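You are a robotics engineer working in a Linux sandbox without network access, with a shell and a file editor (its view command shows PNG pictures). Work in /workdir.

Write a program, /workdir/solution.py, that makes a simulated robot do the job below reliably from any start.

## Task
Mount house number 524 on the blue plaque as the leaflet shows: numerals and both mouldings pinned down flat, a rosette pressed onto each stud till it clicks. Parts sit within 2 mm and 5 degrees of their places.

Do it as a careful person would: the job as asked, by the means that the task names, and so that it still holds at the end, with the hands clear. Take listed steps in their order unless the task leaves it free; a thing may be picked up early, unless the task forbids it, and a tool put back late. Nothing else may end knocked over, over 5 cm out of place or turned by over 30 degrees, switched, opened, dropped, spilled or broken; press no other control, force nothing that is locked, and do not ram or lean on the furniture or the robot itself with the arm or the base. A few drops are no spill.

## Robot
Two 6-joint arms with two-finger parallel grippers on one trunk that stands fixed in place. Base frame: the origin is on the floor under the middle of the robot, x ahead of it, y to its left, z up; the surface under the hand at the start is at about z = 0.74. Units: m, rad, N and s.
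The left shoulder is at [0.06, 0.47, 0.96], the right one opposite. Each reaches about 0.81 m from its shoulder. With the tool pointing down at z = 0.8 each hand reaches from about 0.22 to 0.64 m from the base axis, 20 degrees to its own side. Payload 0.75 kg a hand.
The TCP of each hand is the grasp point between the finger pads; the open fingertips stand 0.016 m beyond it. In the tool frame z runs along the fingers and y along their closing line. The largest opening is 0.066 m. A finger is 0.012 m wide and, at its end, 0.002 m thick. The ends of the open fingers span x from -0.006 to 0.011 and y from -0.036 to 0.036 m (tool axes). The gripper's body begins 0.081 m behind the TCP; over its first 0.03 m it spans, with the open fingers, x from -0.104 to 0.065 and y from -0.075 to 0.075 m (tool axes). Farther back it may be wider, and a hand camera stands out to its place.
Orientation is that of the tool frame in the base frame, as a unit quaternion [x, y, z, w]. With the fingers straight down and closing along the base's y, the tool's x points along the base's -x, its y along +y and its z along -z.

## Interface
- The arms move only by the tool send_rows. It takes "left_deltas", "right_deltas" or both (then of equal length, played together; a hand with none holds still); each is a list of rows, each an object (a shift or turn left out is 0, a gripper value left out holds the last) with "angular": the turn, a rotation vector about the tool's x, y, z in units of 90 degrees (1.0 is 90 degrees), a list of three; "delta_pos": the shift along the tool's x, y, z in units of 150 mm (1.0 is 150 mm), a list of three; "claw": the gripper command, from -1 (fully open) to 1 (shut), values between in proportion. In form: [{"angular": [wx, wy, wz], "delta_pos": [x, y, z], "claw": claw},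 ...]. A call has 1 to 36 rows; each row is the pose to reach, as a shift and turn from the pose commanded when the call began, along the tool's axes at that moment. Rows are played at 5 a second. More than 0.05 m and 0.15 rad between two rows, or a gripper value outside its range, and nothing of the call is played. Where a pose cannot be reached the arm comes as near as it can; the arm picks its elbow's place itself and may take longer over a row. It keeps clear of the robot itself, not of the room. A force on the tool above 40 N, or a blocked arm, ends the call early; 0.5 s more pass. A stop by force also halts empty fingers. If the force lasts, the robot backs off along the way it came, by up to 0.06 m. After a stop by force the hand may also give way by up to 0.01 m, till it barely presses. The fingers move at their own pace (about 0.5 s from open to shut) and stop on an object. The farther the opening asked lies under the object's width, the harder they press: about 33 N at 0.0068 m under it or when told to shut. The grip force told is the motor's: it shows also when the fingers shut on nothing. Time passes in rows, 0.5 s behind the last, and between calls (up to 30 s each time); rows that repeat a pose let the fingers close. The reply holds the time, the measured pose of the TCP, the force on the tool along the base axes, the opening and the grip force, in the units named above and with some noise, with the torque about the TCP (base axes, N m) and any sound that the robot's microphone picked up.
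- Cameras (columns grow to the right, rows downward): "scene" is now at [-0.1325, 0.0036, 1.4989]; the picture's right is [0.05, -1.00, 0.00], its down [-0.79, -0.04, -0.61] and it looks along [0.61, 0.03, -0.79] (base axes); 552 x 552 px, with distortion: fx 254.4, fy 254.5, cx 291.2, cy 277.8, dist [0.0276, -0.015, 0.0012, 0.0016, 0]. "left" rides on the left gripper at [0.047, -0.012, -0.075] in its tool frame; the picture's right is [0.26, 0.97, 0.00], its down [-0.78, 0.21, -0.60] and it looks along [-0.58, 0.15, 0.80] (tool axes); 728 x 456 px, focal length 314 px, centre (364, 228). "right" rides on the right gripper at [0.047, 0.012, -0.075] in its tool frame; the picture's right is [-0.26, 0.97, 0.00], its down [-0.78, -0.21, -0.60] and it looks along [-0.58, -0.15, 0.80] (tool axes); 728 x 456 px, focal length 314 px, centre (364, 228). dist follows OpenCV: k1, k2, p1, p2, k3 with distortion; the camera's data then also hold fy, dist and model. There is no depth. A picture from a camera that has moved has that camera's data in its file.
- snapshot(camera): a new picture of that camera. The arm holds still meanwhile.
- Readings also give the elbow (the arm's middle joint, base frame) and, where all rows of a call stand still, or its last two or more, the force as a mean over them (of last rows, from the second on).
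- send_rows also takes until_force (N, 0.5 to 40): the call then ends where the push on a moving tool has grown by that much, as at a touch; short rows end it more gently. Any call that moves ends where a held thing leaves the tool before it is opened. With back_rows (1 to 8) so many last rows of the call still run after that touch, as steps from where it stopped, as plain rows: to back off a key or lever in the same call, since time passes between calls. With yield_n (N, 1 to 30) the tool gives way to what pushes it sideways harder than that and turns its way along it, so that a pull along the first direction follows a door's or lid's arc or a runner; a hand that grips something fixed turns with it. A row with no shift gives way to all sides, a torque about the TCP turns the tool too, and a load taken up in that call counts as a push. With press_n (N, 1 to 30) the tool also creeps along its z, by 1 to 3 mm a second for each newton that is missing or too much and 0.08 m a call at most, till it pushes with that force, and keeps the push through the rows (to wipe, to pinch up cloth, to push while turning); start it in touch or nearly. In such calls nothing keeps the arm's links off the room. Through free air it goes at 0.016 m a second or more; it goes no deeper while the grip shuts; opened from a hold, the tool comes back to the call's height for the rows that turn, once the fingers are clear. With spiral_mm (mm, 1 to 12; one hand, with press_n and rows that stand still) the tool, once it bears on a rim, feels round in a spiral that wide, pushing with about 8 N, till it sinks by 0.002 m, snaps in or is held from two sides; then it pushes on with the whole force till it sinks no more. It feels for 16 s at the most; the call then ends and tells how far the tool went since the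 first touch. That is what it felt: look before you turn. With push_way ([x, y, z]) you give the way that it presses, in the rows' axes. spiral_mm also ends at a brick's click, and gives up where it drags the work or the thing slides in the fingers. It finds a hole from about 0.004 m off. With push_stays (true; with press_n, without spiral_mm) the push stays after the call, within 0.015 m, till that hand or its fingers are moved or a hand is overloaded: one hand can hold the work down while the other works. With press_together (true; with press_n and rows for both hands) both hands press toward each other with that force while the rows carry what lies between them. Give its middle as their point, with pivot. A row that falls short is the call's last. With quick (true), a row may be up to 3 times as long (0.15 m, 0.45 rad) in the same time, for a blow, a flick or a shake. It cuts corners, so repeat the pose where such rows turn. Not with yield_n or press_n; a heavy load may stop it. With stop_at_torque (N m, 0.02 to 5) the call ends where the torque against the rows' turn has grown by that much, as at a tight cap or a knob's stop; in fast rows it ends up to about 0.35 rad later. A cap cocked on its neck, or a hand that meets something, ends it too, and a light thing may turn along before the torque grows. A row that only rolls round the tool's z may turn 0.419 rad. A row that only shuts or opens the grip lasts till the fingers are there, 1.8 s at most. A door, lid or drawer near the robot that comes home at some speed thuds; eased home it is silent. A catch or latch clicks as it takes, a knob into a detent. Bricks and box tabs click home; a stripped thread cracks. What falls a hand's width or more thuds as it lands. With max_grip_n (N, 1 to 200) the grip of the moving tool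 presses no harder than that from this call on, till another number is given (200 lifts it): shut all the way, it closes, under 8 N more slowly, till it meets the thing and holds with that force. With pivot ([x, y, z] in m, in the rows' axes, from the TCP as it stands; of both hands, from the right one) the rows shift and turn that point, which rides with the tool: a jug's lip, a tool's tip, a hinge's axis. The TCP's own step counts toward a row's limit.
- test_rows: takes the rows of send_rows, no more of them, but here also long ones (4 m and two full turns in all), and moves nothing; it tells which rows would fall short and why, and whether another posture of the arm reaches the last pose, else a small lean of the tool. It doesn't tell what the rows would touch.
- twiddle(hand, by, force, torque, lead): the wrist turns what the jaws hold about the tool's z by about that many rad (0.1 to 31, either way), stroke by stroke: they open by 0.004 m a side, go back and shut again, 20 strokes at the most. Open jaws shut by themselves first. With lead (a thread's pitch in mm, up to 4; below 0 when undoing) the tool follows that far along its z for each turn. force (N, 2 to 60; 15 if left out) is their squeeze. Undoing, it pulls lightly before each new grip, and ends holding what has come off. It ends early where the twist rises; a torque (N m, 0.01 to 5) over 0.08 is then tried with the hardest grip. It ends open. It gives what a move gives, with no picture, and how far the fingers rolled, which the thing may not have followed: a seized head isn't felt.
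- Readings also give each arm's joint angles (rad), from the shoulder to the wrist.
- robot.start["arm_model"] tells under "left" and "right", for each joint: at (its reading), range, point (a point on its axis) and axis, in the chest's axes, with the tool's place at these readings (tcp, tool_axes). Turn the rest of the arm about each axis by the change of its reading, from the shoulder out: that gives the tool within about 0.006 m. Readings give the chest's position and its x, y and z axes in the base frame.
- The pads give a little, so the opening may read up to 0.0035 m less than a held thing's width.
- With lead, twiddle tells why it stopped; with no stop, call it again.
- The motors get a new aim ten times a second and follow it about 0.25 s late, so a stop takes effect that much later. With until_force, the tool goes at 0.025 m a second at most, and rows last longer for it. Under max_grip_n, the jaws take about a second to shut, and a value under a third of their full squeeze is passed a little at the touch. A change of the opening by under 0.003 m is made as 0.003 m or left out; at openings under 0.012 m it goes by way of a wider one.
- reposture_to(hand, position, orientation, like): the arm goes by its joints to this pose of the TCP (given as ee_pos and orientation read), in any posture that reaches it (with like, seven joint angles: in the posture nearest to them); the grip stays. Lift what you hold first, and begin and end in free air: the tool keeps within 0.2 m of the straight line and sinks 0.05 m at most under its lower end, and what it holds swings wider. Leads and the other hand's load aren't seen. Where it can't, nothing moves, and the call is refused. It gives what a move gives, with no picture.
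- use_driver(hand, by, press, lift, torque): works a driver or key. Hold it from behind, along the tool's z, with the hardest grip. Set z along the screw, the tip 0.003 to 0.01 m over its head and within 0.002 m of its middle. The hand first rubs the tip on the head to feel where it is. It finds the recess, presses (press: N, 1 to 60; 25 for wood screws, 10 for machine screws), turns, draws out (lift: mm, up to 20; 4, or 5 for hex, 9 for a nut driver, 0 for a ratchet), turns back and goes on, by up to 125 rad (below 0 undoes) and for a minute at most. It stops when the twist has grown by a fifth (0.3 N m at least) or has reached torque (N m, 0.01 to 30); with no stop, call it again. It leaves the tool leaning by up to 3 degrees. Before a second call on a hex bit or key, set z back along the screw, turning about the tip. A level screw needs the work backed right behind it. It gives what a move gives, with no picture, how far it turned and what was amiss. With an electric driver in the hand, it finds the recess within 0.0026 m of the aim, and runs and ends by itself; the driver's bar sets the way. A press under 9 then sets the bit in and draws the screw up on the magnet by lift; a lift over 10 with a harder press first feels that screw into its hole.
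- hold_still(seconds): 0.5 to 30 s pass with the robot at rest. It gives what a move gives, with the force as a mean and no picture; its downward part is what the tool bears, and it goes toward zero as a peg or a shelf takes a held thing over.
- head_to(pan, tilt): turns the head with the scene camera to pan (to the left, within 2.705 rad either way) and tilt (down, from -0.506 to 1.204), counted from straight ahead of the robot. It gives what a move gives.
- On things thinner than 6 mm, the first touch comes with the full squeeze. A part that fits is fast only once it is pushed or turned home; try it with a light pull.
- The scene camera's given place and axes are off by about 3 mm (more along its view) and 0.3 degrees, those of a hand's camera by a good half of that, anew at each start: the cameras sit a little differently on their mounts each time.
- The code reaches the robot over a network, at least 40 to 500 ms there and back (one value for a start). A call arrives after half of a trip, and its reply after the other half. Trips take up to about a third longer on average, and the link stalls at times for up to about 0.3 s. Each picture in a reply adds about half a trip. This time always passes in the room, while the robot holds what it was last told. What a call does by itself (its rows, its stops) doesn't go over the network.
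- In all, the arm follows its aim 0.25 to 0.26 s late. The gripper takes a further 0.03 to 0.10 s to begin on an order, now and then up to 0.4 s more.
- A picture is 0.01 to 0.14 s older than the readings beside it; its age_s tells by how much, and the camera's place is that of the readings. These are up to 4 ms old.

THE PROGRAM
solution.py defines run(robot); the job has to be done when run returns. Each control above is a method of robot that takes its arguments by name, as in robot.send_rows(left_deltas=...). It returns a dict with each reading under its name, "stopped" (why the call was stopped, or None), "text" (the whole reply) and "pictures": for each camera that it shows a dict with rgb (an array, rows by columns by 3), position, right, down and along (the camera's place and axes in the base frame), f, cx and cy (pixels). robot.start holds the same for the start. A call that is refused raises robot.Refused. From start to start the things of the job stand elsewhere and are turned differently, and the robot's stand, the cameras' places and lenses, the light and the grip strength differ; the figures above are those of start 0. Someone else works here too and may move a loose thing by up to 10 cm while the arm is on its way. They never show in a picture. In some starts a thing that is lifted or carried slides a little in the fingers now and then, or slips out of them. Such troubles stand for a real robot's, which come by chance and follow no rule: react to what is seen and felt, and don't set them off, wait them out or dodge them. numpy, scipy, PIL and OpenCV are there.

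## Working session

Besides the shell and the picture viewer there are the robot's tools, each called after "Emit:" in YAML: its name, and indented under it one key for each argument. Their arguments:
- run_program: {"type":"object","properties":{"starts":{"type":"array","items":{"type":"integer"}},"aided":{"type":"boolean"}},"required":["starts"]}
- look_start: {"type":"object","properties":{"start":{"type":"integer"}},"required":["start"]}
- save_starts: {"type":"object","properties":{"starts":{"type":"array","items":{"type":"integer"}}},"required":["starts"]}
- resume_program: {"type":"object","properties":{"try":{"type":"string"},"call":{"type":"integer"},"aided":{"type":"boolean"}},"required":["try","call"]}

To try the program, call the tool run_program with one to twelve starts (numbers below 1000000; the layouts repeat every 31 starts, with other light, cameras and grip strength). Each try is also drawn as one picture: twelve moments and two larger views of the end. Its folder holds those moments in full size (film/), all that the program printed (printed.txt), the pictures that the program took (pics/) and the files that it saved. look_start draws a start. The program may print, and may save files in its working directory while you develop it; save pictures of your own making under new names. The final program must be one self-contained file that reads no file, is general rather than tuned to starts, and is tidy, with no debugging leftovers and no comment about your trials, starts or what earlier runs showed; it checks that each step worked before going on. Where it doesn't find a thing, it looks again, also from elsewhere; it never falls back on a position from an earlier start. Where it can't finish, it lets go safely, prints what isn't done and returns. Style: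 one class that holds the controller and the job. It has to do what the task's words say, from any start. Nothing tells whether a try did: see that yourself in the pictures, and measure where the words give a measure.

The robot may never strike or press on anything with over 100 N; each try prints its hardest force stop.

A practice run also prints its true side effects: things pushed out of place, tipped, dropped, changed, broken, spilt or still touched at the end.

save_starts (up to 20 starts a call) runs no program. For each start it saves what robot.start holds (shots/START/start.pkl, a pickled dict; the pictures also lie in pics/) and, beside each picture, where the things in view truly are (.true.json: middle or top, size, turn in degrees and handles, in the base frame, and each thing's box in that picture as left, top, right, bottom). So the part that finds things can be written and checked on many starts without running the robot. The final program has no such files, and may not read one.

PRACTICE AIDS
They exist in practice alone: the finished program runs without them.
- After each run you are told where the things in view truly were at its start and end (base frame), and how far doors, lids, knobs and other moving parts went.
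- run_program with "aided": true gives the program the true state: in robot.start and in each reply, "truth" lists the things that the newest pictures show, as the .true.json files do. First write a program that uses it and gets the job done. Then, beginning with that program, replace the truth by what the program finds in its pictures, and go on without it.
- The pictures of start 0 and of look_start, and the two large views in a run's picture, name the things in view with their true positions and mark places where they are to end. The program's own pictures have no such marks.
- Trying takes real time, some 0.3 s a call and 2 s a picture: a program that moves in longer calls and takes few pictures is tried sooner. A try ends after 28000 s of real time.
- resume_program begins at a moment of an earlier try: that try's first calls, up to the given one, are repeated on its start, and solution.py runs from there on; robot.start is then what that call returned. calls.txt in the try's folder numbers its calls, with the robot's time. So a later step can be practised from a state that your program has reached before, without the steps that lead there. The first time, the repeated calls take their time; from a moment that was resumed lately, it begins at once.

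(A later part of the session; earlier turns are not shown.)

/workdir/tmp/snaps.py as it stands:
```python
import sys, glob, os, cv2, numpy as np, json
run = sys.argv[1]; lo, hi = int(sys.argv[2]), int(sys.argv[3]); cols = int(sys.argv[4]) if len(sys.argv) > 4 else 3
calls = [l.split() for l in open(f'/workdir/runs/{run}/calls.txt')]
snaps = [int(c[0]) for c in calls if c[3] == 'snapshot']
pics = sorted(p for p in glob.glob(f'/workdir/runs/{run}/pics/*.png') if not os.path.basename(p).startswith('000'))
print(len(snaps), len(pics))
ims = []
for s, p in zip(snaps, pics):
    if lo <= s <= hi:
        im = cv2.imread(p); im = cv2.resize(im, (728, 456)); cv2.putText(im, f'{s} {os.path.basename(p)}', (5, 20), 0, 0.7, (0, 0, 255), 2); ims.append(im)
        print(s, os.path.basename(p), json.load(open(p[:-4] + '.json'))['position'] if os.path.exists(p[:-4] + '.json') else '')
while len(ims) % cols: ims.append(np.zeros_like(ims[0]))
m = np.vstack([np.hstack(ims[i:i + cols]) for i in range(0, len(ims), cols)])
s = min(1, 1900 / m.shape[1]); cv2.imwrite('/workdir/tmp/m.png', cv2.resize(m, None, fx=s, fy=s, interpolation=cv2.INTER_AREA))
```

```bash
cd /workdir; sed -n 175,270p runs/051_start115/notes.txt | cut -c1-260; cat src/z_dev.py
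```

```text
 233     creep err [ 0.1 -1.  -0.5] F 4.9
 234 !! ['heard: snap']
 234     bear 11 F [2.9, 2.1, 16.3] at [1.1 0.7 0.4]
 236   pressed True
 238   plaque r rings 0 sup 1.00 n 213 d [-0.1 -0.4  0.6 -0.  -0.   0. ] at [ 399.8  -97.2 -130.6]
 238   refine judge sup 0.96 n 86 sides [24 24 32 34] [ 526.   -21.1  771.1    0.    -0.  -130.7] d [0.1 0.1 0.2 0.  0.  0. ]
 238 >> upper left rosette: mounted 
 238 ===== lower left rosette t 448.3
 240   spot sup 1.00 n 92 sides [23 24 33 34] [ 618.6 -441.6  755.7   -0.    -0.     0. ]
 240 drag left [-0.14  -0.046] [-0.069  0.04 ] expect [ 361.4  -66.1 -118.1]
 244   plaque l rings 0 sup 0.92 n 184 d [-1.7  0.9  0.1  0.  -0.1  0.4] at [ 401.6  -96.4 -130.3]
 246     creep err [ 1.4 -0.7  2.5] F 3.1
 246     sink [ 1.4 -0.7 -0.5] [ 1.4 -0.7 -0.5]
 253   plaque l rings 0 sup 0.95 n 759 d [-0.7  2.9  0.2 -0.1  0.   0.9] at [ 365.1  -66.4 -117.2]
 253 drag right [0.14  0.046] [ 0.057 -0.057] expect [ 396.6 -121.2 -107.4]
 257   plaque r rings 0 sup 0.94 n 246 d [-0.5 -0.3 -0.5 -0.  -0.  -0. ] at [ 365.   -65.9 -117.2]
 259     creep err [-1.5 -1.3  0.9] F 15.5
 259     sink [-1.5 -1.3 -2.1] [-1.5 -1.3 -2.1]
 267   plaque r rings 0 sup 0.94 n 744 d [-0.6  0.5 -0.   0.  -0.   0.1] at [ 394.9 -109.7 -108.1]
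 267 grip right 19 placer right lean 8 tilt 0 strain 0.32 0.97
 270   refine pick sup 1.00 n 90 sides [33 33 24 24] [ 618.5 -442.8  755.    -0.    -0.     0.1] d [-0.1 -1.3 -0.7  0.  -0.   0. ]
 273   refine pick sup 1.00 n 90 sides [33 33 24 24] [ 618.7 -442.9  754.9   -0.    -0.1   -0. ] d [ 0.2 -0.  -0.1  0.  -0.1 -0.1]
 275     sink [2.3 0.7 3.4] [-2.3 -0.9 -1.8]
 275   hold right err [ 1.2  2.3  1.6 -0.4  0.3  0.4]
 276   gap 0.0191 F [-2.0, -0.2, 2.8]
 278   load sup 1.00 [13 12 26 22] [-1.1  0.2 -2.1 -0.  -0.2 -0. ] gap 0.0191
 281   load sup 0.98 [13 11 25 22] [-1.2  0.2 -1.9  0.  -0.3 -0. ] gap 0.0191
 281   plaque r rings 0 sup 0.84 n 196 d [0.4 0.  0.6 0.1 0.1 0.3] at [ 394.7 -110.1 -107.9]
 283     creep aim [ 0.   0.  10.5] at [ 1.  -2.5  6.8 -0.6 -0.3  0. ] F 3.1
 284   load sup 0.98 [12 12 26 21] [-1.   0.2 -2.4  0.  -0.2 -0. ] gap 0.0191
 284   plaque r rings 0 sup 0.87 n 166 d [ 0.1 -0.1  0.   0.   0.1  0.1] at [ 394.2 -110.4 -107.9]
 285     creep aim [-0. -0.  4.] at [ 0.1  0.4  1.9 -0.1 -0.  -0. ] F 6.4
 286     bear 5 F [-8.3, -13.4, 4.2] at [0.3 0.1 2. ]
 289 press
 291   plaque r rings 0 sup 0.69 n 123 d [ 0.  0.  0.  0.  0. -0.] at [ 394.2 -110.5 -107.9]
 291   pressed False
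 291 >> lower left rosette: not seated; trying again 
 293   spot sup 0.99 n 89 sides [24 24 33 32] [398.6  43.1 771.2  -5.5  -0.5  20. ]
 293 grip right 8 placer right lean 16 tilt 5 strain 0.83 0.64
 296   recognise sup 0.91 n 83 sides [20 15 31 28] [397.6  43.1 773.8  -9.8   3.9  20.8] tilt 10 [(10, 0.91, 0.97), (168, 0.89, 0.57), (73, 0.62, 0.58), (90, 0.37, 0.15), (97, 0.6, 0.36), (101, 0.86, 0.72), (102, 0.9, 0.76), (109, 0.62, 0.41), (105, 0.47, 0.22
 299   refine pick sup 0.97 n 87 sides [21 23 34 31] [398.2  43.6 774.1 -13.4   9.9  21.7] d [ 0.7  0.2  0.4 -2.4  6.5  1.3]
 299 >> lower left rosette: out of reach; trying again 
 299 recover
 303   spot sup 0.98 n 88 sides [24 24 33 31] [399.   43.  772.   -7.6   2.8  21.4]
 303 grip right 8 placer right lean 16 tilt 8 strain 1.21 0.64
 306   recognise sup 0.93 n 85 sides [22 22 34 28] [397.9  43.  773.7 -10.5   6.6  19.7] tilt 12 [(12, 0.93, 0.99), (167, 0.93, 0.61), (73, 0.71, 0.67), (92, 0.41, 0.18), (99, 0.48, 0.21), (106, 0.83, 0.59), (107, 0.87, 0.83), (108, 0.55, 0.37), (105, 0.49, 0.
 306 >> lower left rosette: out of reach; trying again 
 306 recover
 309   spot sup 0.96 n 86 sides [24 24 33 29] [398.3  43.  772.1  -6.1   1.   21.8]
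 309 grip right 8 placer right lean 16 tilt 6 strain 0.9 0.64
 312   recognise sup 0.94 n 87 sides [27 20 32 28] [397.5  42.8 773.8  -7.9   3.6  20.4] tilt 9 [(9, 0.94, 0.99), (169, 0.93, 0.61), (76, 0.6, 0.56), (90, 0.44, 0.25), (99, 0.63, 0.36), (105, 0.84, 0.63), (106, 0.9, 0.79), (108, 0.47, 0.29), (106, 0.52, 0.25),
 315   refine pick sup 0.93 n 84 sides [21 20 34 29] [397.9  43.3 774.1 -11.3   7.2  20.7] d [ 0.5  0.2  0.4 -2.6  4.1  0.5]
 315 >> lower left rosette: out of reach; trying again 
 315 recover
 317 in step right True
 320   spot sup 0.93 n 84 sides [24 24 33 27] [398.8  43.3 771.6  -4.8   0.   22.1]
 320 grip right 8 placer right lean 16 tilt 5 strain 0.78 0.64
 323   recognise sup 0.91 n 84 sides [23 17 34 31] [397.6  43.  774.   -9.    4.   22.1] tilt 10 [(10, 0.91, 0.97), (169, 0.94, 0.63), (76, 0.66, 0.62), (90, 0.32, 0.16), (101, 0.61, 0.34), (102, 0.85, 0.68), (103, 0.87, 0.73), (107, 0.55, 0.37), (105, 0.51, 0
 326   refine pick sup 0.92 n 83 sides [20 19 34 30] [397.8  43.1 773.7 -10.3   7.1  22.5] d [ 0.3  0.1 -0.3 -0.7  3.2  0.6]
 326 >> lower left rosette: out of reach; trying again 
 326 recover
 330   spot sup 1.00 n 90 sides [24 24 33 33] [398.7  43.  771.2  -5.2  -0.   20.7]
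 330 grip right 8 placer right lean 16 tilt 5 strain 0.81 0.64
 333   recognise sup 0.89 n 81 sides [22 16 34 29] [397.5  42.7 774.1  -8.2   2.7  21.8] tilt 9 [(9, 0.89, 0.95), (169, 0.9, 0.58), (76, 0.66, 0.62), (91, 0.37, 0.11), (97, 0.63, 0.36), (101, 0.87, 0.7), (101, 0.87, 0.83), (112, 0.63, 0.38), (107, 0.55, 0.31),
 336   refine pick sup 0.96 n 87 sides [21 21 34 33] [397.7  43.  773.7  -9.    4.6  22.3] d [ 0.3  0.2 -0.3 -0.4  2.   0.5]
 338     sink [ 2.5 -0.2  2.4] [ 0.5 -1.3 -1.3]
 338   hold right err [ 0.9 -1.1  1.3 -0.2  0.   0. ]
 339   gap 0.0189 F [8.7, 12.1, 0.1]
 341   load sup 1.00 [15 17 11 13] [-0.5  0.1 -1.5 -0.  14.1  0. ] gap 0.0189
 344   load sup 1.00 [15 17 11 13] [-0.4  0.2 -1.8 -0.1 14.   0. ] gap 0.0189
 344   plaque r rings 0 sup 0.80 n 156 d [-0.4 -0.1  0.1  0.   0.  -0. ] at [ 394.1 -110.1 -107.9]
 346     creep aim [ 0.   0.  10.5] at [-0.2  0.2 10.7  0.1  0.2 -0. ] F 4.1
 347   load sup 0.95 [14 17 10 13] [-0.2  0.3 -2.3 -0.  13.6  0. ] gap 0.0189
 347   plaque r rings 0 sup 0.84 n 129 d [ 0.1  0.  -0.1  0.  -0.  -0. ] at [ 393.9 -110.4 -108. ]
 348     creep aim [ 0. -0.  4.] at [ 1.6 -2.3  5.2  0.1 -0.1  0.1] F 4.8
 350   load sup 1.00 [15 17 11 13] [-0.3  0.2 -1.9 -0.1 14.   0. ] gap 0.0189
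 350   plaque r rings 0 sup 0.83 n 166 d [ 0.3  0.  -0.1  0.   0.   0. ] at [ 393.8 -110.6 -108. ]
 352     creep aim [-0.  -0.  10.5] at [ 3.5  1.7 12.9  0.3 -0.3 -0. ] F 3.4
 353   load sup 1.00 [15 17 11 13] [-0.3  0.2 -1.8 -0.1 13.8  0. ] gap 0.0187
 353   plaque r rings 0 sup 0.80 n 125 d [-0.4  0.2  0.1  0.1 -0.   0. ] at [ 394.1 -110.3 -107.9]
 354     creep aim [ 0. -0.  4.] at [ 0.8 -0.2  5.   0.1 -0.1 -0. ] F 2.9
 355     creep aim [ 0.  -0.   1.5] at [ 0.2 -0.4  2.5  0.   0.  -0.2] F 4.5
 356     bear 5 F [4.0, 4.4, 4.7] at [0.3 0.3 1.8]
 359 press
 361   plaque r rings 0 sup 0.66 n 120 d [ 0.1  0.  -0.2  0.   0.   0. ] at [ 393.9 -110.5 -107.9]
 364     creep err [-0.9 -0.2 -0.2] F 3.3
 365 !! ['heard: snap']
 365     bear 11 F [3.6, 7.1, 16.0] at [ 1.5 -1.1 -0.8]
 367   pressed True
 369   plaque r rings 0 sup 0.98 n 357 d [-0.1 -0.   0.2 -0.  -0.  -0.2] at [ 393.9 -110.5 -108.2]
 369   refine judge sup 0.97 n 88 sides [24 22 31 33] [ 394.1   36.8  771.3    0.    -0.  -108.2] d [ 0.1  0.2  0.4  0.  -0.   0. ]
 369 >> lower left rosette: mounted 
 369 ===== upper right rosette t 675.8
 371   spot sup 1.00 n 65 sides [33 19 33  8] [ 559.4 -442.3  755.3   -0.    -0.    -0. ]
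 371 grip right 18 placer right lean 0 tilt 0 strain 0.09 0.28
 374   refine pick sup 0.99 n 89 sides [33 33 24 23] [ 560.1 -443.   754.6   -0.    -0.1   -0. ] d [ 0.7 -0.7 -0.7 -0.  -0.1  0. ]

# ---- development harness
import pickle, traceback, sys, time
np.set_printoptions(suppress=True, linewidth=220, legacy='1.25')
class Proxy:
    def __init__(s, robot):
        s.r = robot; s.start = robot.start; s.Refused = robot.Refused; s.log = [('start', {}, s.strip(robot.start), None)]; s.m = None; s.truth = robot.start.get('truth')
    def strip(s, r):
        r = dict(r)
        if r.get('pictures'): r['pictures'] = {c: {k: v for k, v in p.items() if k != 'rgb'} for c, p in r['pictures'].items()}
        return r
    def __getattr__(s, name):
        def call(**kw):
            m = s.m
            st = m and dict(state=m.state.copy(), spread=m.spread.copy(), done=[x.done for x in m.steps], trays=dict(m.trays), step=getattr(m, 'cur', None),
                            arms={h: dict(command=a.command.copy(), play=a.play.copy(), bias=a.bias.copy(), load=a.load and {k: v for k, v in vars(a.load).items() if k != 'part'}) for h, a in m.arms.items()})
            r = getattr(s.r, name)(**kw)
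            if r.get('truth'): s.truth = r['truth']
            s.log.append((name, kw, s.strip(r), st))
            ex = [l for l in r.get('text', '').split('\n') if l.startswith(('heard', 'stopped'))]
            if ex: note('!!', ex)
            return r
        return call
LOG = []; P = None
def note(*a): LOG.append(f'{len(P.log) - 1:4d} ' + ' '.join(str(x) for x in a))
def mm(T): return np.r_[twist(T)[:3] / MM, twist(T)[3:] / DEG].round(1)
def brief(f): return f and f'sup {f.support:.2f} n {f.count} sides {f.sides} {mm(f.frame)}'
class Dev(Mounter):
    def mount(m, step):
        m.cur = [x is step for x in m.steps].index(True); note('=====', step.name, 't', m.now['t']); return super().mount(step)
    def survey(m):
        f = super().survey(); note('survey', mm(f)[[0, 1, 5]], {h: mm(t)[[0, 1, 5]] for h, t in m.trays.items()}); return f
    def measure_plaque(m, v):
        f = super().measure_plaque(v); note('  plaque', v.arm.hand[0], f and f'rings {(f.evidence - f.count) // 20} sup {f.support:.2f} n {f.count} d {mm(inverse(f.guess) @ f.seen)} at {mm(f.frame)[[0, 1, 5]]}'); return f
    def spot(m, *a):
        f = super().spot(*a); note('  spot', brief(f)); return f
    def refine(m, view, part, frame, spread, *a):
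        f = super().refine(view, part, frame, spread, *a)
        if sys._getframe(1).f_code.co_name in ('pick', 'judge', 'hand_over'): note('  refine', sys._getframe(1).f_code.co_name, brief(f), 'd', mm(inverse(frame) @ f.frame))
        if sys._getframe(2).f_code.co_name == 'hand_over': note('  offered', f'{f.support:.2f}', f.count, 'd', mm(inverse(m.true_tool(m.partner(view.arm)) @ m.partner(view.arm).load.held) @ f.frame))
        m.lastfit = f; m.fits = getattr(m, "fits", [])[-40:] + [f]; return f
    def recognise(m, *a, **k):
        m.fits = []; f = super().recognise(*a, **k)
        if sys._getframe(1).f_code.co_name != 'spot': note('  recognise', brief(f), 'tilt', round(np.arccos(f.frame[2, 2]) / DEG), [(round(np.arccos(x.frame[2, 2]) / DEG), round(x.support, 2), round(x.rank, 2)) for x in m.fits if hasattr(x, 'rank')])
        return f
    def drag(m, arm, stud, shift):
        note('drag', arm.hand, stud[:2], shift[:2].round(3), 'expect', mm(m.dragged(m.plaque()[None], stud[None], shift[None])[0])[[0, 1, 5]]); super().drag(arm, stud, shift)
    def choose_grip(m, arm, step, lying):
        i = super().choose_grip(arm, step, lying); g = step.part.grips[i]; note('grip', arm.hand, i, 'placer', step.arm.hand, 'lean', round(np.arccos(-g[2, 2]) / DEG), 'tilt', round(np.arccos(lying[2, 2]) / DEG), 'strain', m.strain(arm, lying @ g).round(2), m.placing_strain(step, m.plaque()[None], g[None]).min().round(2)); return i
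    def take_hold(m, arm, part, frame, i):
        m.g = part.grips[i]; note('  hold', arm.hand, 'err', mm(pose(-TIP) @ inverse(frame @ m.g) @ m.true_tool(arm) @ pose(TIP)))
        try: super().take_hold(arm, part, frame, i)
        finally: note('  gap', m.gap(arm), 'F', m.now[arm.hand + '_contact_force'])
    def plan_handover(m, giver, step):
        o, i = super().plan_handover(giver, step); note('handover', giver.hand, 'offer', mm(o), 'grip', i, 'q', m.posture(giver, o @ inverse(giver.load.held)).round(2), m.posture(step.arm, o @ step.part.grips[i]).round(2)); return o, i
    def glide(m, arm, goal, *a, **k):
        super().glide(arm, goal, *a, **k); note('    glide', arm.hand[0], 'err', mm(pose(-TIP) @ inverse(goal) @ m.true_tool(arm) @ pose(TIP)), 'F', m.now[arm.hand + '_contact_force'])
    def check_load(m, v):
        m.fits = []; super().check_load(v); l = v.arm.load; f = None if l.unseen else m.lastc if l.part is MOULDING else next((f for f in m.fits if np.allclose(v.arm.mount @ f.seen, l.held)), None); note('  load', f and f'sup {f.support:.2f} {f.sides}', mm(pose(-TIP) @ l.held @ m.g @ pose(TIP)), 'gap', m.gap(v.arm))
    def centre(m, *a):
        m.lastc = super().centre(*a); return m.lastc
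    def creep(m, arm, goal, learn=True):
        super().creep(arm, goal, learn); T = m.true_tool(arm)
        if arm.load and getattr(m, 'seat', None) is not None: note('    creep aim', mm(inverse(m.plaque() @ m.seat) @ goal @ arm.load.held)[:3], 'at', mm(inverse(m.plaque() @ m.seat) @ T @ arm.load.held), 'F', m.push(arm))
        else: note('    creep err', ((carry(T, TIP) - carry(goal, TIP)) / MM).round(1), 'F', m.push(arm))
    def engage(m, arm, seat):
        m.seat = seat
        try: super().engage(arm, seat)
        finally: m.seat = None
    def wiggle(m, arm, seat, *a):
        super().wiggle(arm, seat, *a); note('    wiggle at', mm(inverse(m.plaque() @ seat) @ m.true_tool(arm) @ arm.load.held), 'F', m.push(arm))
    def press(m, *a):
        note('press'); r = super().press(*a); note('  pressed', r); return r
    def follow(m, arm, path, **k):
        super().follow(arm, path, **k)
        if k.get('force', 0) and len(path) == 1: note('    bear', k['force'], 'F', m.now[arm.hand + '_contact_force'], 'at', mm(inverse(m.plaque() @ m.steps[m.cur].seat) @ m.true_tool(arm) @ (arm.load.held if arm.load else pose(TIP)))[:3])
    def measure_standing(m, v):
        super().measure_standing(v); note('  standing', f'sup {m.lastfit.support:.2f} {m.lastfit.sides}', mm(pose(-TIP) @ v.arm.load.held @ m.g @ pose(TIP)))
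    def review(m): note('===== review t', m.now['t']); super().review()
    def sink_to(m, arm, goal):
        e = lambda: ((carry(m.true_tool(arm), TIP) - carry(goal, TIP)) / MM).round(1); a = e(); super().sink_to(arm, goal); note('    sink', a, e())
    def get_in_step(m, arm): note('in step', arm.hand, arm.in_step); super().get_in_step(arm)
    def put_down(m, *a): note('put down'); super().put_down(*a)
    def recover(m, step): note('recover'); super().recover(step)
def run(robot):
    global P, print
    P = Proxy(robot); m = globals().get('Ex', Dev)(P); P.m = m; real = print
    def print(*a): note('>>', *a, traceback.format_exc() if sys.exc_info()[0] not in (None, RuntimeError) else ''); ('mounted' in a[0] and 'House' not in a[0]) or real(*a)
    try: m.work()
    except Exception: real(traceback.format_exc()); note(traceback.format_exc())
    open('notes.txt', 'w').write('\n'.join(LOG) + '\n'); pickle.dump(P.log, open('log.pkl', 'wb'))
```

```bash
cd /workdir; cat src/c_see.py
```

```text
    # ------------------------------------------------------------------ pictures

    @staticmethod
    def told_camera(picture):
        axes = np.array([picture["right"], picture["down"], picture["along"]]).T
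        return pose(picture["position"], Rotation.from_matrix(axes).as_matrix())

    def look(self, camera):
        return self.make_view(camera, self.robot.snapshot(camera=camera)["pictures"][camera])

    def make_view(self, camera, picture):
        """An undistorted picture with its camera's pose and a mask of what the fingers leave free."""
        rgb, f, centre = picture["rgb"], picture["f"], np.array([picture["cx"], picture["cy"]])
        if picture.get("dist") is not None:
            lens = np.array([[f, 0, centre[0]], [0, picture.get("fy", f), centre[1]], [0, 0, 1]])
            ideal = np.array([[f, 0, centre[0]], [0, f, centre[1]], [0, 0, 1]])
            rgb = cv2.undistort(rgb, lens, np.array(picture["dist"], float), None, ideal)
        arm = self.arms.get(camera)
        view = SimpleNamespace(rgb=rgb.astype(np.float32), f=f, centre=centre, camera=self.told_camera(picture), arm=arm,
                               free=np.pad(np.ones(np.subtract(rgb.shape[:2], 6), np.uint8), 3))
        if arm:
            view.q = self.joints(arm)
            view.camera = self.true_tool(arm, view.q) @ arm.mount
            view = self.without_fingers(view, self.gap(arm))
        return view

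    def without(self, view, *bodies):
        """The view with convex bodies masked out, each given as its pose in the camera's frame and its points."""
        free = view.free.copy()
        for seen, points in bodies:
            points = points[carry(seen, points)[:, 2] > 0.01]
            if len(points):
                hull = cv2.convexHull(self.project(view, seen, points).round().astype(np.int32))
                cv2.fillConvexPoly(free, hull, 0)
                cv2.polylines(free, [hull], True, 0, 7)
        return SimpleNamespace(**{**vars(view), "free": free})

    def without_fingers(self, view, gap):
        return self.without(view, *[(inverse(view.arm.mount), (piece + [0, gap / 2, 0]) * [1, side, 1])
                                    for side in (1, -1) for piece in (BLADE, KNUCKLE)])

    def without_load(self, view):
        load = view.arm.load
        return self.without(view, (inverse(view.arm.mount) @ load.held, load.part.body)) if load else view

    @staticmethod
    def project(view, seen, points):
        local = carry(seen, points)
        return local[..., :2] / np.maximum(local[..., 2:], 1e-3) * view.f + view.centre

    @staticmethod
    def sample(image, pixels):
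        pixels = np.clip(pixels, -9, 9999).astype(np.float32)
        return cv2.remap(image, pixels[..., 0], pixels[..., 1], cv2.INTER_LINEAR)

    def top_view(self, view, seen, half, step):
        """The picture resampled on the plane z = 0 of a frame, its mask, and the place of each sample."""
        xs, ys = (np.arange(-n, n + 1) * step for n in np.round(np.array(half) / step))
        places = np.stack(np.broadcast_arrays(xs[None], ys[:, None], 0.0), -1)
        pixels = self.project(view, seen, places)
        return self.sample(view.rgb, pixels), self.sample(view.free, pixels) > 0, places

    def blank_view(self, arm):
        """What the hand's camera will have free, with the fingers open or round their load."""
        view = self.make_view(arm.hand, arm.first_picture)
        view.free[12:-12, 12:-12] = 1
        view.free = cv2.erode(view.free, np.ones((19, 19), np.uint8))
        return self.without_load(self.without_fingers(view, self.gap(arm) if arm.load else FULL_OPEN))

    def clarity(self, view, cameras, points):
        """How well each of some points on the table would show from each of some camera poses, from 0 to 1."""
        rays = points - cameras[:, None, :3, 3]
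        distance = np.linalg.norm(rays, axis=2)
        visible = self.sample(view.free, self.project(view, inverse(cameras), points)) > 0
        return visible * np.clip(-rays[..., 2] / distance * 3 - 1.1, 0, 1) * np.minimum(0.25 / distance, 1) ** 2

    def vantage(self, arm, points, worth, height, yaws=np.arange(0, 360, 45) * DEG):
        """An easy tool pose, with the fingertips so high above the table, that shows most of what is worth seeing."""
        x, y, yaw = (grid.ravel() for grid in np.meshgrid(np.arange(0.27, 0.66, 0.04), np.arange(-0.66, 0.67, 0.04), yaws))
        tools = np.vstack([flat(x, y, TABLE + height, yaw) @ pointing((0, 0, 0), 0, lean) for lean in (0, 0.3)])
        strain = self.strain(arm, tools)
        tools, strain = tools[strain < 2], strain[strain < 2]
        shown = self.clarity(self.blank_view(arm), tools @ arm.mount, points) @ worth
        turning = np.abs(wrap(heading(tools) - heading(self.true_tool(arm))))
        for best in np.argsort(-shown * (1 - 0.08 * strain - 0.03 * turning)):
            if self.posture(arm, tools[best]) is not None:
                return tools[best]
        raise RuntimeError("no place to look from")

    # ------------------------------------------------------------------ fitting shapes to pictures

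    def silhouette(self, view, seen, shape):
        """Points on the edges by which a shape shows against its background, their pixels and outward normals."""
        eye, outward, inward = inverse(seen)[:3, 3], -1, -shape.thick
        if shape.solid is not None:
            solid = shape.solid[carry(seen, shape.solid)[:, 2] > 0.01]
            solid = solid if len(solid) > 2 else shape.solid
            order = cv2.convexHull(self.project(view, seen, solid).astype(np.float32), returnPoints=False)[:, 0]
            start, end, outward = solid[order], solid[np.roll(order, -1)], 1
        elif shape.lines is not None:
            start, end = shape.lines[:, 0], shape.lines[:, 1]
        else:
            start = at_height(shape.outline, 0)
            if eye[2] < -THICK:
                start, outward, inward = at_height(shape.outline, -THICK), 1, shape.thick
            end = np.roll(start, -1, 0)
        counts = np.maximum(np.round(np.linalg.norm(end - start, axis=1) / shape.spacing), 1).astype(int)
        edge = np.repeat(np.arange(len(start)), counts)
        share = np.concatenate([(np.arange(n) + 0.5) / n for n in counts])
        points, along = start[edge] + (end - start)[edge] * share[:, None], unit(end - start)[edge]
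        if shape.thick:
            facing = ((eye - points)[:, :2] * along[:, [1, 0]] * [1, -1]).sum(1) > 0
            foot = points + [0, 0, inward]
            polygon, clear = (shape.outline / MM).astype(np.float32), facing.copy()
            for rise in (0.3, 0.65, 1.0):
                ray = (foot + (eye - foot) * rise * inward / (foot[0, 2] - eye[2])) / MM
                clear &= [cv2.pointPolygonTest(polygon, (x, y), False) < 0 for x, y, _ in ray]
            points, along = np.where(facing[:, None], foot, points)[clear | ~facing], along[clear | ~facing]
        pixels = self.project(view, seen, points)
        tangent = unit(self.project(view, seen, points + 1e-4 * along) - pixels)
        return points, pixels, outward * tangent[:, [1, 0]] * [1, -1]

    def find_edges(self, view, seen, shape, reach):
        """A shape's visible edge points, the pixels where the picture has those edges, their normals, and how plain they are."""
        points, pixels, normals = self.silhouette(view, seen, shape)
        visible = np.all([self.sample(view.free, (pixels + k * normals)[None])[0] > 0 for k in (-2, 2)], axis=0)
        points, pixels, normals = points[visible], pixels[visible], normals[visible]
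        if not visible.any():
            return points, pixels, normals, np.zeros(0)
        steps = np.arange(-reach - 3, reach + 3.1, 0.5)
        line = pixels[:, None] + steps[:, None] * normals[:, None]
        across = (normals[:, [1, 0]] * [1, -1])[:, None]
        profile = sum(self.sample(view.rgb, line + k * across) for k in (-1, 0, 1)) / 3
        slope = np.linalg.norm(ndimage.gaussian_filter1d(profile, 1.6, axis=1, order=1), axis=2)
        level = shape.cue(ndimage.gaussian_filter1d(profile, 1.2, axis=1))
        free = self.sample(view.free, line) > 0
        drop = (level[:, 2:-10] - level[:, 10:-2]) * free[:, 2:-10] * free[:, 10:-2]
        before, peak, after = slope[:, 5:-7], slope[:, 6:-6], slope[:, 7:-5]
        score = np.clip(drop, 0, 0.8) * (peak >= before) * (peak > after) * np.sqrt(peak)
        best = np.arange(len(pixels)), (score * np.exp(-(steps[6:-6] / reach) ** 2)).argmax(1)
        curve = np.minimum(before[best] + after[best] - 2 * peak[best], -1e-6)
        offset = steps[6:-6][best[1]] + np.clip(0.25 * (before[best] - after[best]) / curve, -0.5, 0.5)
        plain = np.clip((drop[best] - 0.08) / 0.25, 0, 1) * (score[best] > 0)
        return points, pixels + offset[:, None] * normals, normals, plain

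    @staticmethod
    def pixel_slopes(view, seen, points):
        """How the pixels of points move with a small shift and turn of their frame."""
        local = carry(seen, points)
        lens = np.zeros((len(points), 2, 3))
        lens[:, 0, 0] = lens[:, 1, 1] = 1
        lens[:, :, 2] = -local[:, :2] / local[:, 2:]
        shift = (lens * (view.f / local[:, 2, None, None])) @ seen[:3, :3]
        return np.concatenate([shift, np.cross(points[:, None], shift)], axis=2)

    def fit(self, pieces, guess, spread, reaches, marks=None, start=None):
        """Refines a thing's pose in the camera's frame on the edges of its pieces (view, shape, pose on the thing).

        A seventh unknown lets all edges swell a little, as light and blur make them do. The result tells what share
        of the edge points agree, and how many of them face each of the thing's four sides.
        """
        view, seen, swell = pieces[0][0], guess if start is None else start, 0.0
        stiffness = np.pad(np.linalg.inv(spread), (0, 1))
        for reach in reaches:
            edges = []
            for masked, outline, place in pieces:
                points, found, normals, plain = self.find_edges(masked, seen @ place, outline, reach)
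                edges.append((carry(place, points), found, normals, plain, np.full(len(points), outline.blur)))
            points, found, normals, plain, blur = (np.concatenate(column) for column in zip(*edges))
            for _ in range(4):
                misses = ((found - self.project(view, seen, points)) * normals).sum(1) - swell
                facing = (self.pixel_slopes(view, seen, points) * normals[:, :, None]).sum(1)
                miss, slopes = np.r_[misses, -swell], np.c_[np.pad(facing, ((0, 1), (0, 0))), np.ones(len(misses) + 1)]
                weight = np.r_[plain / (1 + (misses / (0.3 * reach)) ** 2) ** 2 / blur ** 2, 1 / 0.25 ** 2]
                if marks is not None:
                    off = marks[1] - self.project(view, seen, marks[0])
                    trust = 1 / (1 + (off ** 2).sum(1) / (0.5 * reach) ** 2) ** 2 / 0.25 ** 2
                    slopes = np.vstack([slopes, np.pad(self.pixel_slopes(view, seen, marks[0]).reshape(-1, 6), ((0, 0), (0, 1)))])
                    miss, weight = np.r_[miss, off.ravel()], np.r_[weight, np.repeat(trust, 2)]
                info = (slopes.T * weight) @ slopes
                pull = (slopes.T * weight) @ miss - stiffness[:, :6] @ twist(inverse(guess) @ seen)
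                step = np.linalg.solve(info + stiffness, pull)
                seen, swell = nudged(seen, step[:6]), swell + step[6]
        agree = (np.abs(misses) < 1.0) & (plain > 0.2)
        sides = (unit(facing[agree, :2]) @ np.array([(1, -1, 0, 0), (0, 0, 1, -1)]) > 0.6).sum(0)
        return SimpleNamespace(seen=seen, frame=view.camera @ seen, count=int(agree.sum()), shown=len(agree), sides=sides,
                               support=agree.sum() / max(len(agree), 1),
                               info=info[:6, :6] - np.outer(info[6, :6], info[6, :6]) / info[6, 6])

    def search(self, view, frame, half, shape, step, yaws, count=1):
        """The best matches of a shape's outline in the plane z = 0 of a frame: (score, pose), best first."""
        rgb, free, places = self.top_view(view, inverse(view.camera) @ frame, half, step)
        level = shape.colour(rgb) * free
        radius = int(np.linalg.norm(shape.outline, axis=1).max() / step + shape.border / step + 2)
        size = [fft.next_fast_len(n + 2 * radius, True) for n in free.shape]
        spectra = [fft.rfft2(layer.astype(np.float32), size) for layer in (free, level, level ** 2)]
        best, best_yaw = np.full(free.shape, -1.0), np.zeros(free.shape)
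        for yaw in yaws:
            corners = carry(flat(0, 0, 0, yaw), at_height(shape.outline, 0))[:, :2]
            body = np.zeros((2 * radius + 1,) * 2, np.uint8)
            cv2.fillPoly(body, [np.round((radius - corners / step) * 16).astype(np.int32)], 1, shift=4)
            window = cv2.distanceTransform(1 - body, cv2.DIST_L2, 3) <= shape.border / step
            kernels = [fft.rfft2(layer.astype(np.float32), size) for layer in (window, body)]
            area, total, squares, inner, product = (
                fft.irfft2(spectra[i] * kernels[k], size)[radius:radius + free.shape[0], radius:radius + free.shape[1]]
                for i, k in ((0, 0), (1, 0), (2, 0), (0, 1), (1, 1)))
            area = np.maximum(area, 1)
            scatter = np.maximum(squares - total ** 2 / area, 0) + 0.05 ** 2 * area
            score = (product - total * inner / area) / np.sqrt(scatter * np.maximum(inner - inner ** 2 / area, 1))
            score *= np.clip(1.6 * area / window.sum(), 0, 1) * (0.85 + 0.15 * inner / body.sum())
            best_yaw[score > best] = yaw
            best = np.maximum(best, score)
        matches = []
        for _ in range(count):
            peak = np.unravel_index(best.argmax(), best.shape)
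            match = flat(*places[peak], best_yaw[peak])
            matches.append((best[peak], frame @ match))
            apart = np.abs(carry(inverse(match), places)[..., :2])
            best[np.all(apart < np.abs(shape.outline).max(0) * 0.6 + 8 * MM, axis=2)] = -1
        return matches

    def calibrate_mount(self, arm):
        """Finds how the camera sits on the hand from the edges of the fingers in its picture."""
        view = self.make_view(arm.hand, arm.first_picture)
        view.free[3:-3, 3:-3] = 1
        edges = BLADE_EDGES + [0, self.gap(arm) / 2, 0]
        fingers = shape(darkness, lines=np.r_[edges, edges[:, ::-1] * [1, -1, 1]], spacing=2 * MM)
        found = self.fit([(view, fingers, np.eye(4))], inverse(arm.told_mount), doubt(1.5, 0.12, arm.told_mount),
                         (18, 12, 8, 5, 3, 2, 2))
        if found.support > 0.6:
            arm.mount = inverse(found.seen)

    # ------------------------------------------------------------------ tracking the plaque

    def plaque(self, state=None):
        x, y, yaw = (self.state if state is None else state)[20:]
        return flat(x, y, FACE, yaw)

    def reset_plaque(self, frame, shift, turn):
        self.state[20:] = frame[0, 3], frame[1, 3], heading(frame)
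        self.spread[20:], self.spread[:, 20:] = 0, 0
        self.loosen_plaque(shift, turn)

    def loosen_plaque(self, shift, turn):
        self.spread[20:, 20:] += np.diag(np.array([shift, shift, turn]) ** 2)

    def expected_plaque(self, view, state):
        """The plaque's pose in the camera's frame for a state, and how it changes with the state."""
        def seen(terms):
            return inverse(self.true_tool(view.arm, view.q, terms) @ view.arm.mount) @ self.plaque(terms)

        middle, slopes = seen(state), np.zeros((6, len(state)))
        for i in np.r_[view.arm.slot, 20:23]:
            slopes[:, i] = twist(inverse(middle) @ seen(state + 1e-5 * np.eye(len(state))[i])) / 1e-5
        return middle, slopes

    def uncovered(self, points):
        """Those of some points on the plaque that no mounted part covers."""
        pins = [carry(step.seat, pin)[:2] for step in self.steps if step.done for pin in step.part.pins]
        return points[[all(np.linalg.norm(point[:2] - pin) > 3 * MM for pin in pins) for point in points]]

    def find_rings(self, view, seen):
        """Pixels of all that looks like a brass ring on the plaque's face."""
        step = 0.4 * MM
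        rgb, free, places = self.top_view(view, seen, (0.15, 0.1), step)
        radius = np.hypot(*np.mgrid[-16:17, -16:17]) * step
        ring = cv2.GaussianBlur(((radius < 4.7 * MM) - 1.1 * (radius < 2.5 * MM)).astype(np.float32), (0, 0), 1.3)
        score = np.pad(cv2.matchTemplate(rgb[..., 0], ring, cv2.TM_CCOEFF_NORMED), 16)
        peaks = (score == ndimage.maximum_filter(score, 15)) & (score > 0.7) & ndimage.minimum_filter(free, 21)
        found = []
        for row, col in np.argwhere(peaks):
            lines = score[row, col - 1:col + 2], score[row - 1:row + 2, col]
            shift = [(a - c) / min(2 * (a + c - 2 * b), -1e-9) for a, b, c in lines]
            found.append(places[row, col] + np.r_[shift, 0] * step)
        return self.project(view, seen, np.array(found).reshape(-1, 3))

    def match_rings(self, view, holes, guess, spread):
        """Pairs the rings in a picture with the plaque's holes: the pose that this gives, and the pairs."""
        pixels, stiffness = self.find_rings(view, guess), np.linalg.inv(spread)
        best = (0.0, guess, (holes[:0], pixels[:0]))
        for first in np.ndindex(len(holes), len(pixels)):
            pairs, seen = [first], guess
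            while True:
                rings, found = (list(side) for side in zip(*pairs))
                slopes = self.pixel_slopes(view, seen, holes)
                used = slopes[rings].reshape(-1, 6) / 0.5
                unsure = np.linalg.inv(used.T @ used + stiffness)
                for _ in range(3):
                    miss = (pixels[found] - self.project(view, seen, holes[rings])).ravel() / 0.5
                    seen = nudged(seen, unsure @ (used.T @ miss - stiffness @ twist(inverse(guess) @ seen)))
                moved = twist(inverse(guess) @ seen)
                score = 14 * len(pairs) - moved @ stiffness @ moved - miss @ miss
                if score > best[0]:
                    best = (score, seen, (holes[rings], pixels[found]))
                off = pixels[None] - self.project(view, seen, holes)[:, None]
                gates = np.linalg.inv(slopes @ unsure @ slopes.transpose(0, 2, 1) + 0.8 ** 2 * np.eye(2))
                cost = np.einsum("rpi,rij,rpj->rp", off, gates, off)
                cost[rings], cost[:, found] = np.inf, np.inf
                if score < -16 or cost.min() > 12:
                    break
                pairs.append(np.unravel_index(cost.argmin(), cost.shape))
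        return best[1:]

    def measure_plaque(self, view):
        """Fits the plaque, by its rings, rim, studs and mounted numerals, to a hand's picture; None if that is not sure."""
        guess, slopes = self.expected_plaque(view, self.state)
        wobble = doubt(0.5, 0.15, inverse(view.arm.mount @ guess))
        spread = slopes @ self.spread @ slopes.T + wobble
        mounted = [step for step in self.steps if step.done]
        view = self.without_load(view)
        bare = self.without(view, *[(guess @ step.seat, step.part.body) for step in mounted])
        start, marks = self.match_rings(bare, self.uncovered(RINGS), guess, spread)
        pieces = ([(bare, PLAQUE, np.eye(4))] + [(bare, STUD, pose(stud)) for stud in self.uncovered(STUDS)]
                  + [(view, step.part.shape, step.seat) for step in mounted if step.part.shape.solid is None])
        rings = len(marks[0])
        found = self.fit(pieces, guess, spread, (4, 3, 2) if rings > 2 else (16, 11, 7, 5, 3, 2, 2), marks, start)
        found.guess, found.spread, found.wobble = guess, spread, wobble
        found.evidence = found.count + 20 * rings
        lengthwise = rings > 0 or found.sides[:2].sum() >= 6
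        sure = rings >= 5 or (found.evidence >= 50 and found.support >= (0.4 if rings > 2 else 0.6) and lengthwise)
        return found if sure else None

    def learn_from(self, view, found):
        """Brings the arm's errors and the plaque's pose into line with a measurement (an iterated Kalman step)."""
        info = np.linalg.solve(np.eye(6) + found.info @ found.wobble, found.info)
        stiffness = np.linalg.inv(found.spread)
        held_back = np.linalg.pinv(found.info + 1e-3 * stiffness) @ stiffness @ twist(inverse(found.guess) @ found.seen)
        state = self.state
        for _ in range(3):
            middle, slopes = self.expected_plaque(view, state)
            gain = self.spread @ slopes.T @ np.linalg.solve(np.eye(6) + info @ slopes @ self.spread @ slopes.T, info)
            state = self.state + gain @ (twist(inverse(middle) @ found.seen) + held_back + slopes @ (state - self.state))
        self.state = state
        self.spread = self.spread - gain @ slopes @ self.spread
        self.spread = (self.spread + self.spread.T) / 2
        self.spread[view.arm.slot, view.arm.slot] += np.diag([0.5e-3] * 6 + [0] * 4) ** 2
        self.loosen_plaque(1 * MM, 0.25 * DEG)
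        view.camera = self.true_tool(view.arm, view.q) @ view.arm.mount

    def sight_plaque(self, view):
        found = self.measure_plaque(view)
        if found:
            self.learn_from(view, found)
        return found is not None

    def settle_on_plaque(self, view, frame):
        """Measures the plaque from a rough pose, trying it both ways round."""
        before, tries = (self.state.copy(), self.spread.copy()), []
        for turn in (0, np.pi):
            self.reset_plaque(frame @ flat(0, 0, 0, turn), 7 * MM, 3 * DEG)
            found = self.measure_plaque(view)
            tries.append((found.evidence if found else 0, turn, found))
        worse, (evidence, turn, found) = sorted(tries, key=lambda entry: entry[0])
        if evidence < worse[0] + 25:
            self.state, self.spread = before
            return False
        self.reset_plaque(frame @ flat(0, 0, 0, turn), 7 * MM, 3 * DEG)
        self.learn_from(view, found)
        return True

    def survey(self):
        """Finds the trays and, roughly, the plaque with the head's camera; returns the plaque's pose."""
        for arm in self.arms.values():
            self.park(arm)
        for pan in (None, 0.0, 0.4, -0.4):
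            if pan is not None:
                self.now = self.robot.head_to(pan=pan, tilt=0.9)
            view = self.look("scene")
            score, frame = self.search(view, pose((0.45, 0, FACE)), (0.3, 0.55), PLAQUE, 5 * MM, np.arange(0, 180, 4) * DEG)[0]
            if score > 0.45:
                break
        else:
            raise RuntimeError("the plaque is not to be seen")
        for hand, tray in TRAYS.items():
            middle = pose((0.52, 0.75 * self.arms[hand].shoulder[1], TABLE + 0.012))
            self.trays[hand] = self.search(view, middle, (0.3, 0.3), tray, 5 * MM, np.arange(0, 180, 5) * DEG)[0][1]
        spread = doubt((10, 10, 0.1), (0.01, 0.01, 6))
        return self.fit([(view, PLAQUE, np.eye(4))], inverse(view.camera) @ frame, spread, (4, 3, 2)).frame

    def view_plaque(self, arm, rough, height, yaws=np.arange(0, 360, 45) * DEG):
        points = carry(rough, np.vstack([RINGS, RINGS, STUDS, at_height(BOARD, 0)]))
        self.travel(arm, self.vantage(arm, points, np.ones(len(points)), height, yaws))
        view = self.look(arm.hand)
        if arm.load:
            self.check_load(view)
        return view

    def guess_plaque(self, view, near):
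        """The plaque's rough pose in a view, from a mounted numeral or else from its outline; None if neither shows."""
        middle = pose(near[:3, 3])
        for step in [step for step in self.steps if step.done and step.part.shape.solid is None]:
            plane = raised(middle, step.seat[2, 3])
            frame = self.search(view, plane, (0.25, 0.25), step.part.shape, 2.5 * MM, np.arange(0, 360, 6) * DEG)[0][1]
            found = self.refine(view, step.part, frame, doubt((4, 4, 3), (1, 1, 4)))
            if found.support > 0.7 and found.count > 80:
                return found.frame @ inverse(step.seat)
        score, frame = self.search(view, middle, (0.3, 0.3), PLAQUE, 4 * MM, np.arange(0, 180, 3) * DEG)[0]
        return frame if score > 0.45 else None

    def find_plaque(self, arm, rough=None):
        """Looks for the plaque where it should be, then round about, then with the head, till it is measured."""
        for attempt, height in enumerate((0.11, 0.15, 0.13, 0.09, 0.17, 0.12)):
            if attempt in (2, 4):
                rough = self.survey()
            near = self.plaque() if rough is None else rough
            view = self.view_plaque(arm, near, height)
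            if rough is None and self.sight_plaque(view):
                return
            guess = self.guess_plaque(self.without_load(view), near)
            rough = rough if guess is None else guess
            if rough is not None and self.settle_on_plaque(view, rough):
                return
        raise RuntimeError("the plaque could not be measured")

    def calibrate(self, arm, rough=None):
        """Learns an arm's errors from several views of the plaque, once."""
        if arm.calibrated:
            return
        self.find_plaque(arm, rough)
        first = heading(self.true_tool(arm) @ FINGERS_DOWN)
        for height, turn in ((0.08, 60), (0.15, -50), (0.07, 0)):
            yaws = first + (turn + np.array([-15, 0, 15])) * DEG
            self.sight_plaque(self.view_plaque(arm, self.plaque(), height, yaws))
        arm.calibrated = True
```

```bash
cd /workdir; python3 tmp/snaps.py 051_start115 283 300 3; cat tmp/rp.py
```

```text
117 117
284 326_right.png [0.3399, 0.0051, 0.8554]
291 334_right.png [0.3482, -0.0082, 0.9022]
293 336_right.png [0.3008, -0.0281, 0.9995]
296 339_right.png [0.3407, 0.0035, 0.877]
299 342_right.png [0.3448, 0.0115, 0.8724]
"""offline access to a run: log, pictures, views"""
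import sys, glob, pickle, json, time, os
sys.path.insert(0,'/workdir')
from main import *
np.set_printoptions(suppress=True,linewidth=200,legacy='1.25')
def mm(T): return np.r_[twist(T)[:3] / MM, twist(T)[3:] / DEG].round(2)
class Run:
    def __init__(s,n,start="*"):
        s.dir=glob.glob(f'/workdir/runs/{n:03d}_start{start}')[0]; s.log=pickle.load(open(s.dir+'/log.pkl','rb'))
        s.files={}
        fs=sorted(glob.glob(s.dir+'/pics/*.png'),key=lambda f:int(os.path.basename(f).split('_')[0])); per={c:[f for f in fs if f.endswith(c+'.png')] for c in('left','right','scene')}
        for i,e in enumerate(s.log):
            for c in (e[2].get('pictures') or {}):
                s.files[i,c]=per[c].pop(0)
    def reply(s,i):
        r=dict(s.log[i][2])
        if r.get('pictures'): r['pictures']={c:dict(p,rgb=cv2.imread(s.files[i,c])[:,:,::-1].copy()) for c,p in r['pictures'].items()}
        return r
    def mounter(s,cls=Mounter):
        m=cls(SimpleNamespace(start=s.reply(0),Refused=KeyError))
        for a in m.arms.values(): m.calibrate_mount(a)
        return m
    def restore(s,m,i):
        st=s.log[i][3]; m.state=st['state'].copy(); m.spread=st['spread'].copy(); m.trays=dict(st['trays'])
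        for x,d in zip(m.steps,st['done']): x.done=d
        for h,a in m.arms.items():
            a.command=st['arms'][h]['command']; l=st['arms'][h]['load']
            a.load=l and SimpleNamespace(part=m.steps[st['step']].part,**l)
    def view(s,m,i,restore=True):
        j=i
        while 'left_ee_pos' not in s.log[j][2]: j-=1
        if restore: s.restore(m,i)
        m.now=s.log[j][2]; (c,p),=s.reply(i)['pictures'].items()
        return m.make_view(c,p)
    def snaps(s): return [i for i,e in enumerate(s.log) if e[0]=='snapshot']
def canvas(view,k=1): return cv2.resize(view.rgb.astype('u1'),None,fx=k,fy=k,interpolation=cv2.INTER_CUBIC)
def draw(m,view,seen,sh,im=None,col=(255,0,0),k=1):
    if im is None: im=canvas(view,k)
    P,u,n=m.silhouette(view,seen,sh)
    for a,b in zip(u,n):
        if np.abs(a).max()<2000:
            a=(a+.5)*k-.5; cv2.line(im,tuple((a*16).astype(int)),tuple(((a+b*3)*16).astype(int)),col,1,shift=4)
    return im
def dots(im,u,col=(0,255,0),k=1,r=2):
    for a in u:
        if np.abs(a).max()<2000: cv2.circle(im,tuple((((a+.5)*k-.5)*16).astype(int)),r*16,col,1,shift=4)
    return im
def crop(view,u,h=40,k=5):
    """enlarged crop and a function that maps pixels into it"""
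    u=np.round(u).astype(int); M=np.array([[k,0,-(u[0]-h)*k+(k-1)/2],[0,k,-(u[1]-h)*k+(k-1)/2]],float)
    return cv2.warpAffine(view.rgb.astype('u1'),M,(2*h*k,2*h*k),flags=cv2.INTER_CUBIC),lambda p:p@M[:,:2].T+M[:,2]
def save(ims,cols=2,f='/workdir/tmp/m.png',rot=False):
    ims=[np.ascontiguousarray(np.clip(i,0,255).astype('u1')[::-1,::-1] if rot else np.clip(i,0,255).astype('u1')) for i in ims]
    H=max(i.shape[0] for i in ims); W=max(i.shape[1] for i in ims)
    ims=[cv2.copyMakeBorder(i,0,H-i.shape[0],0,W-i.shape[1],0) for i in ims]
    while len(ims)%cols: ims.append(np.zeros_like(ims[0]))
    cv2.imwrite(f,np.vstack([np.hstack(ims[i:i+cols]) for i in range(0,len(ims),cols)])[:,:,::-1])
def scatter(x,y,c=None,title='',xl=None,yl=None,W=380,H=260,xt=None):
    im=np.full((H,W,3),255,'u1'); xl=xl or (x.min()-1e-9,x.max()+1e-9); yl=yl or (y.min()-1e-9,y.max()+1e-9)
    X=lambda v:int(30+(v-xl[0])/(xl[1]-xl[0])*(W-40)); Y=lambda v:int(H-18-(v-yl[0])/(yl[1]-yl[0])*(H-36))
    def ticks(l):
        s=10**np.floor(np.log10((l[1]-l[0])/4)); s*=[1,2,5,10][np.searchsorted([1.5,3.5,7.5],(l[1]-l[0])/5/s)]; return [(t,f'{t:g}') for t in np.round(np.arange(np.ceil(l[0]/s),l[1]/s+.01)*s,6)]
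    for t,s in xt or ticks(xl): cv2.line(im,(X(t),18),(X(t),H-18),(215,)*3); cv2.putText(im,s,(X(t)-8,H-5),0,.35,(0,0,0))
    for t,s in ticks(yl): cv2.line(im,(30,Y(t)),(W-10,Y(t)),(215,)*3); cv2.putText(im,s,(0,Y(t)+4),0,.35,(0,0,0))
    c=np.zeros(len(x)) if c is None else (c-np.min(c))/max(np.ptp(c),1e-9)
    for a,b,k in zip(x,y,c): cv2.circle(im,(X(a),Y(b)),2,(int(255*k),60,int(255*(1-k))),-1)
    cv2.putText(im,title,(40,12),0,.45,(0,0,0)); return im
```

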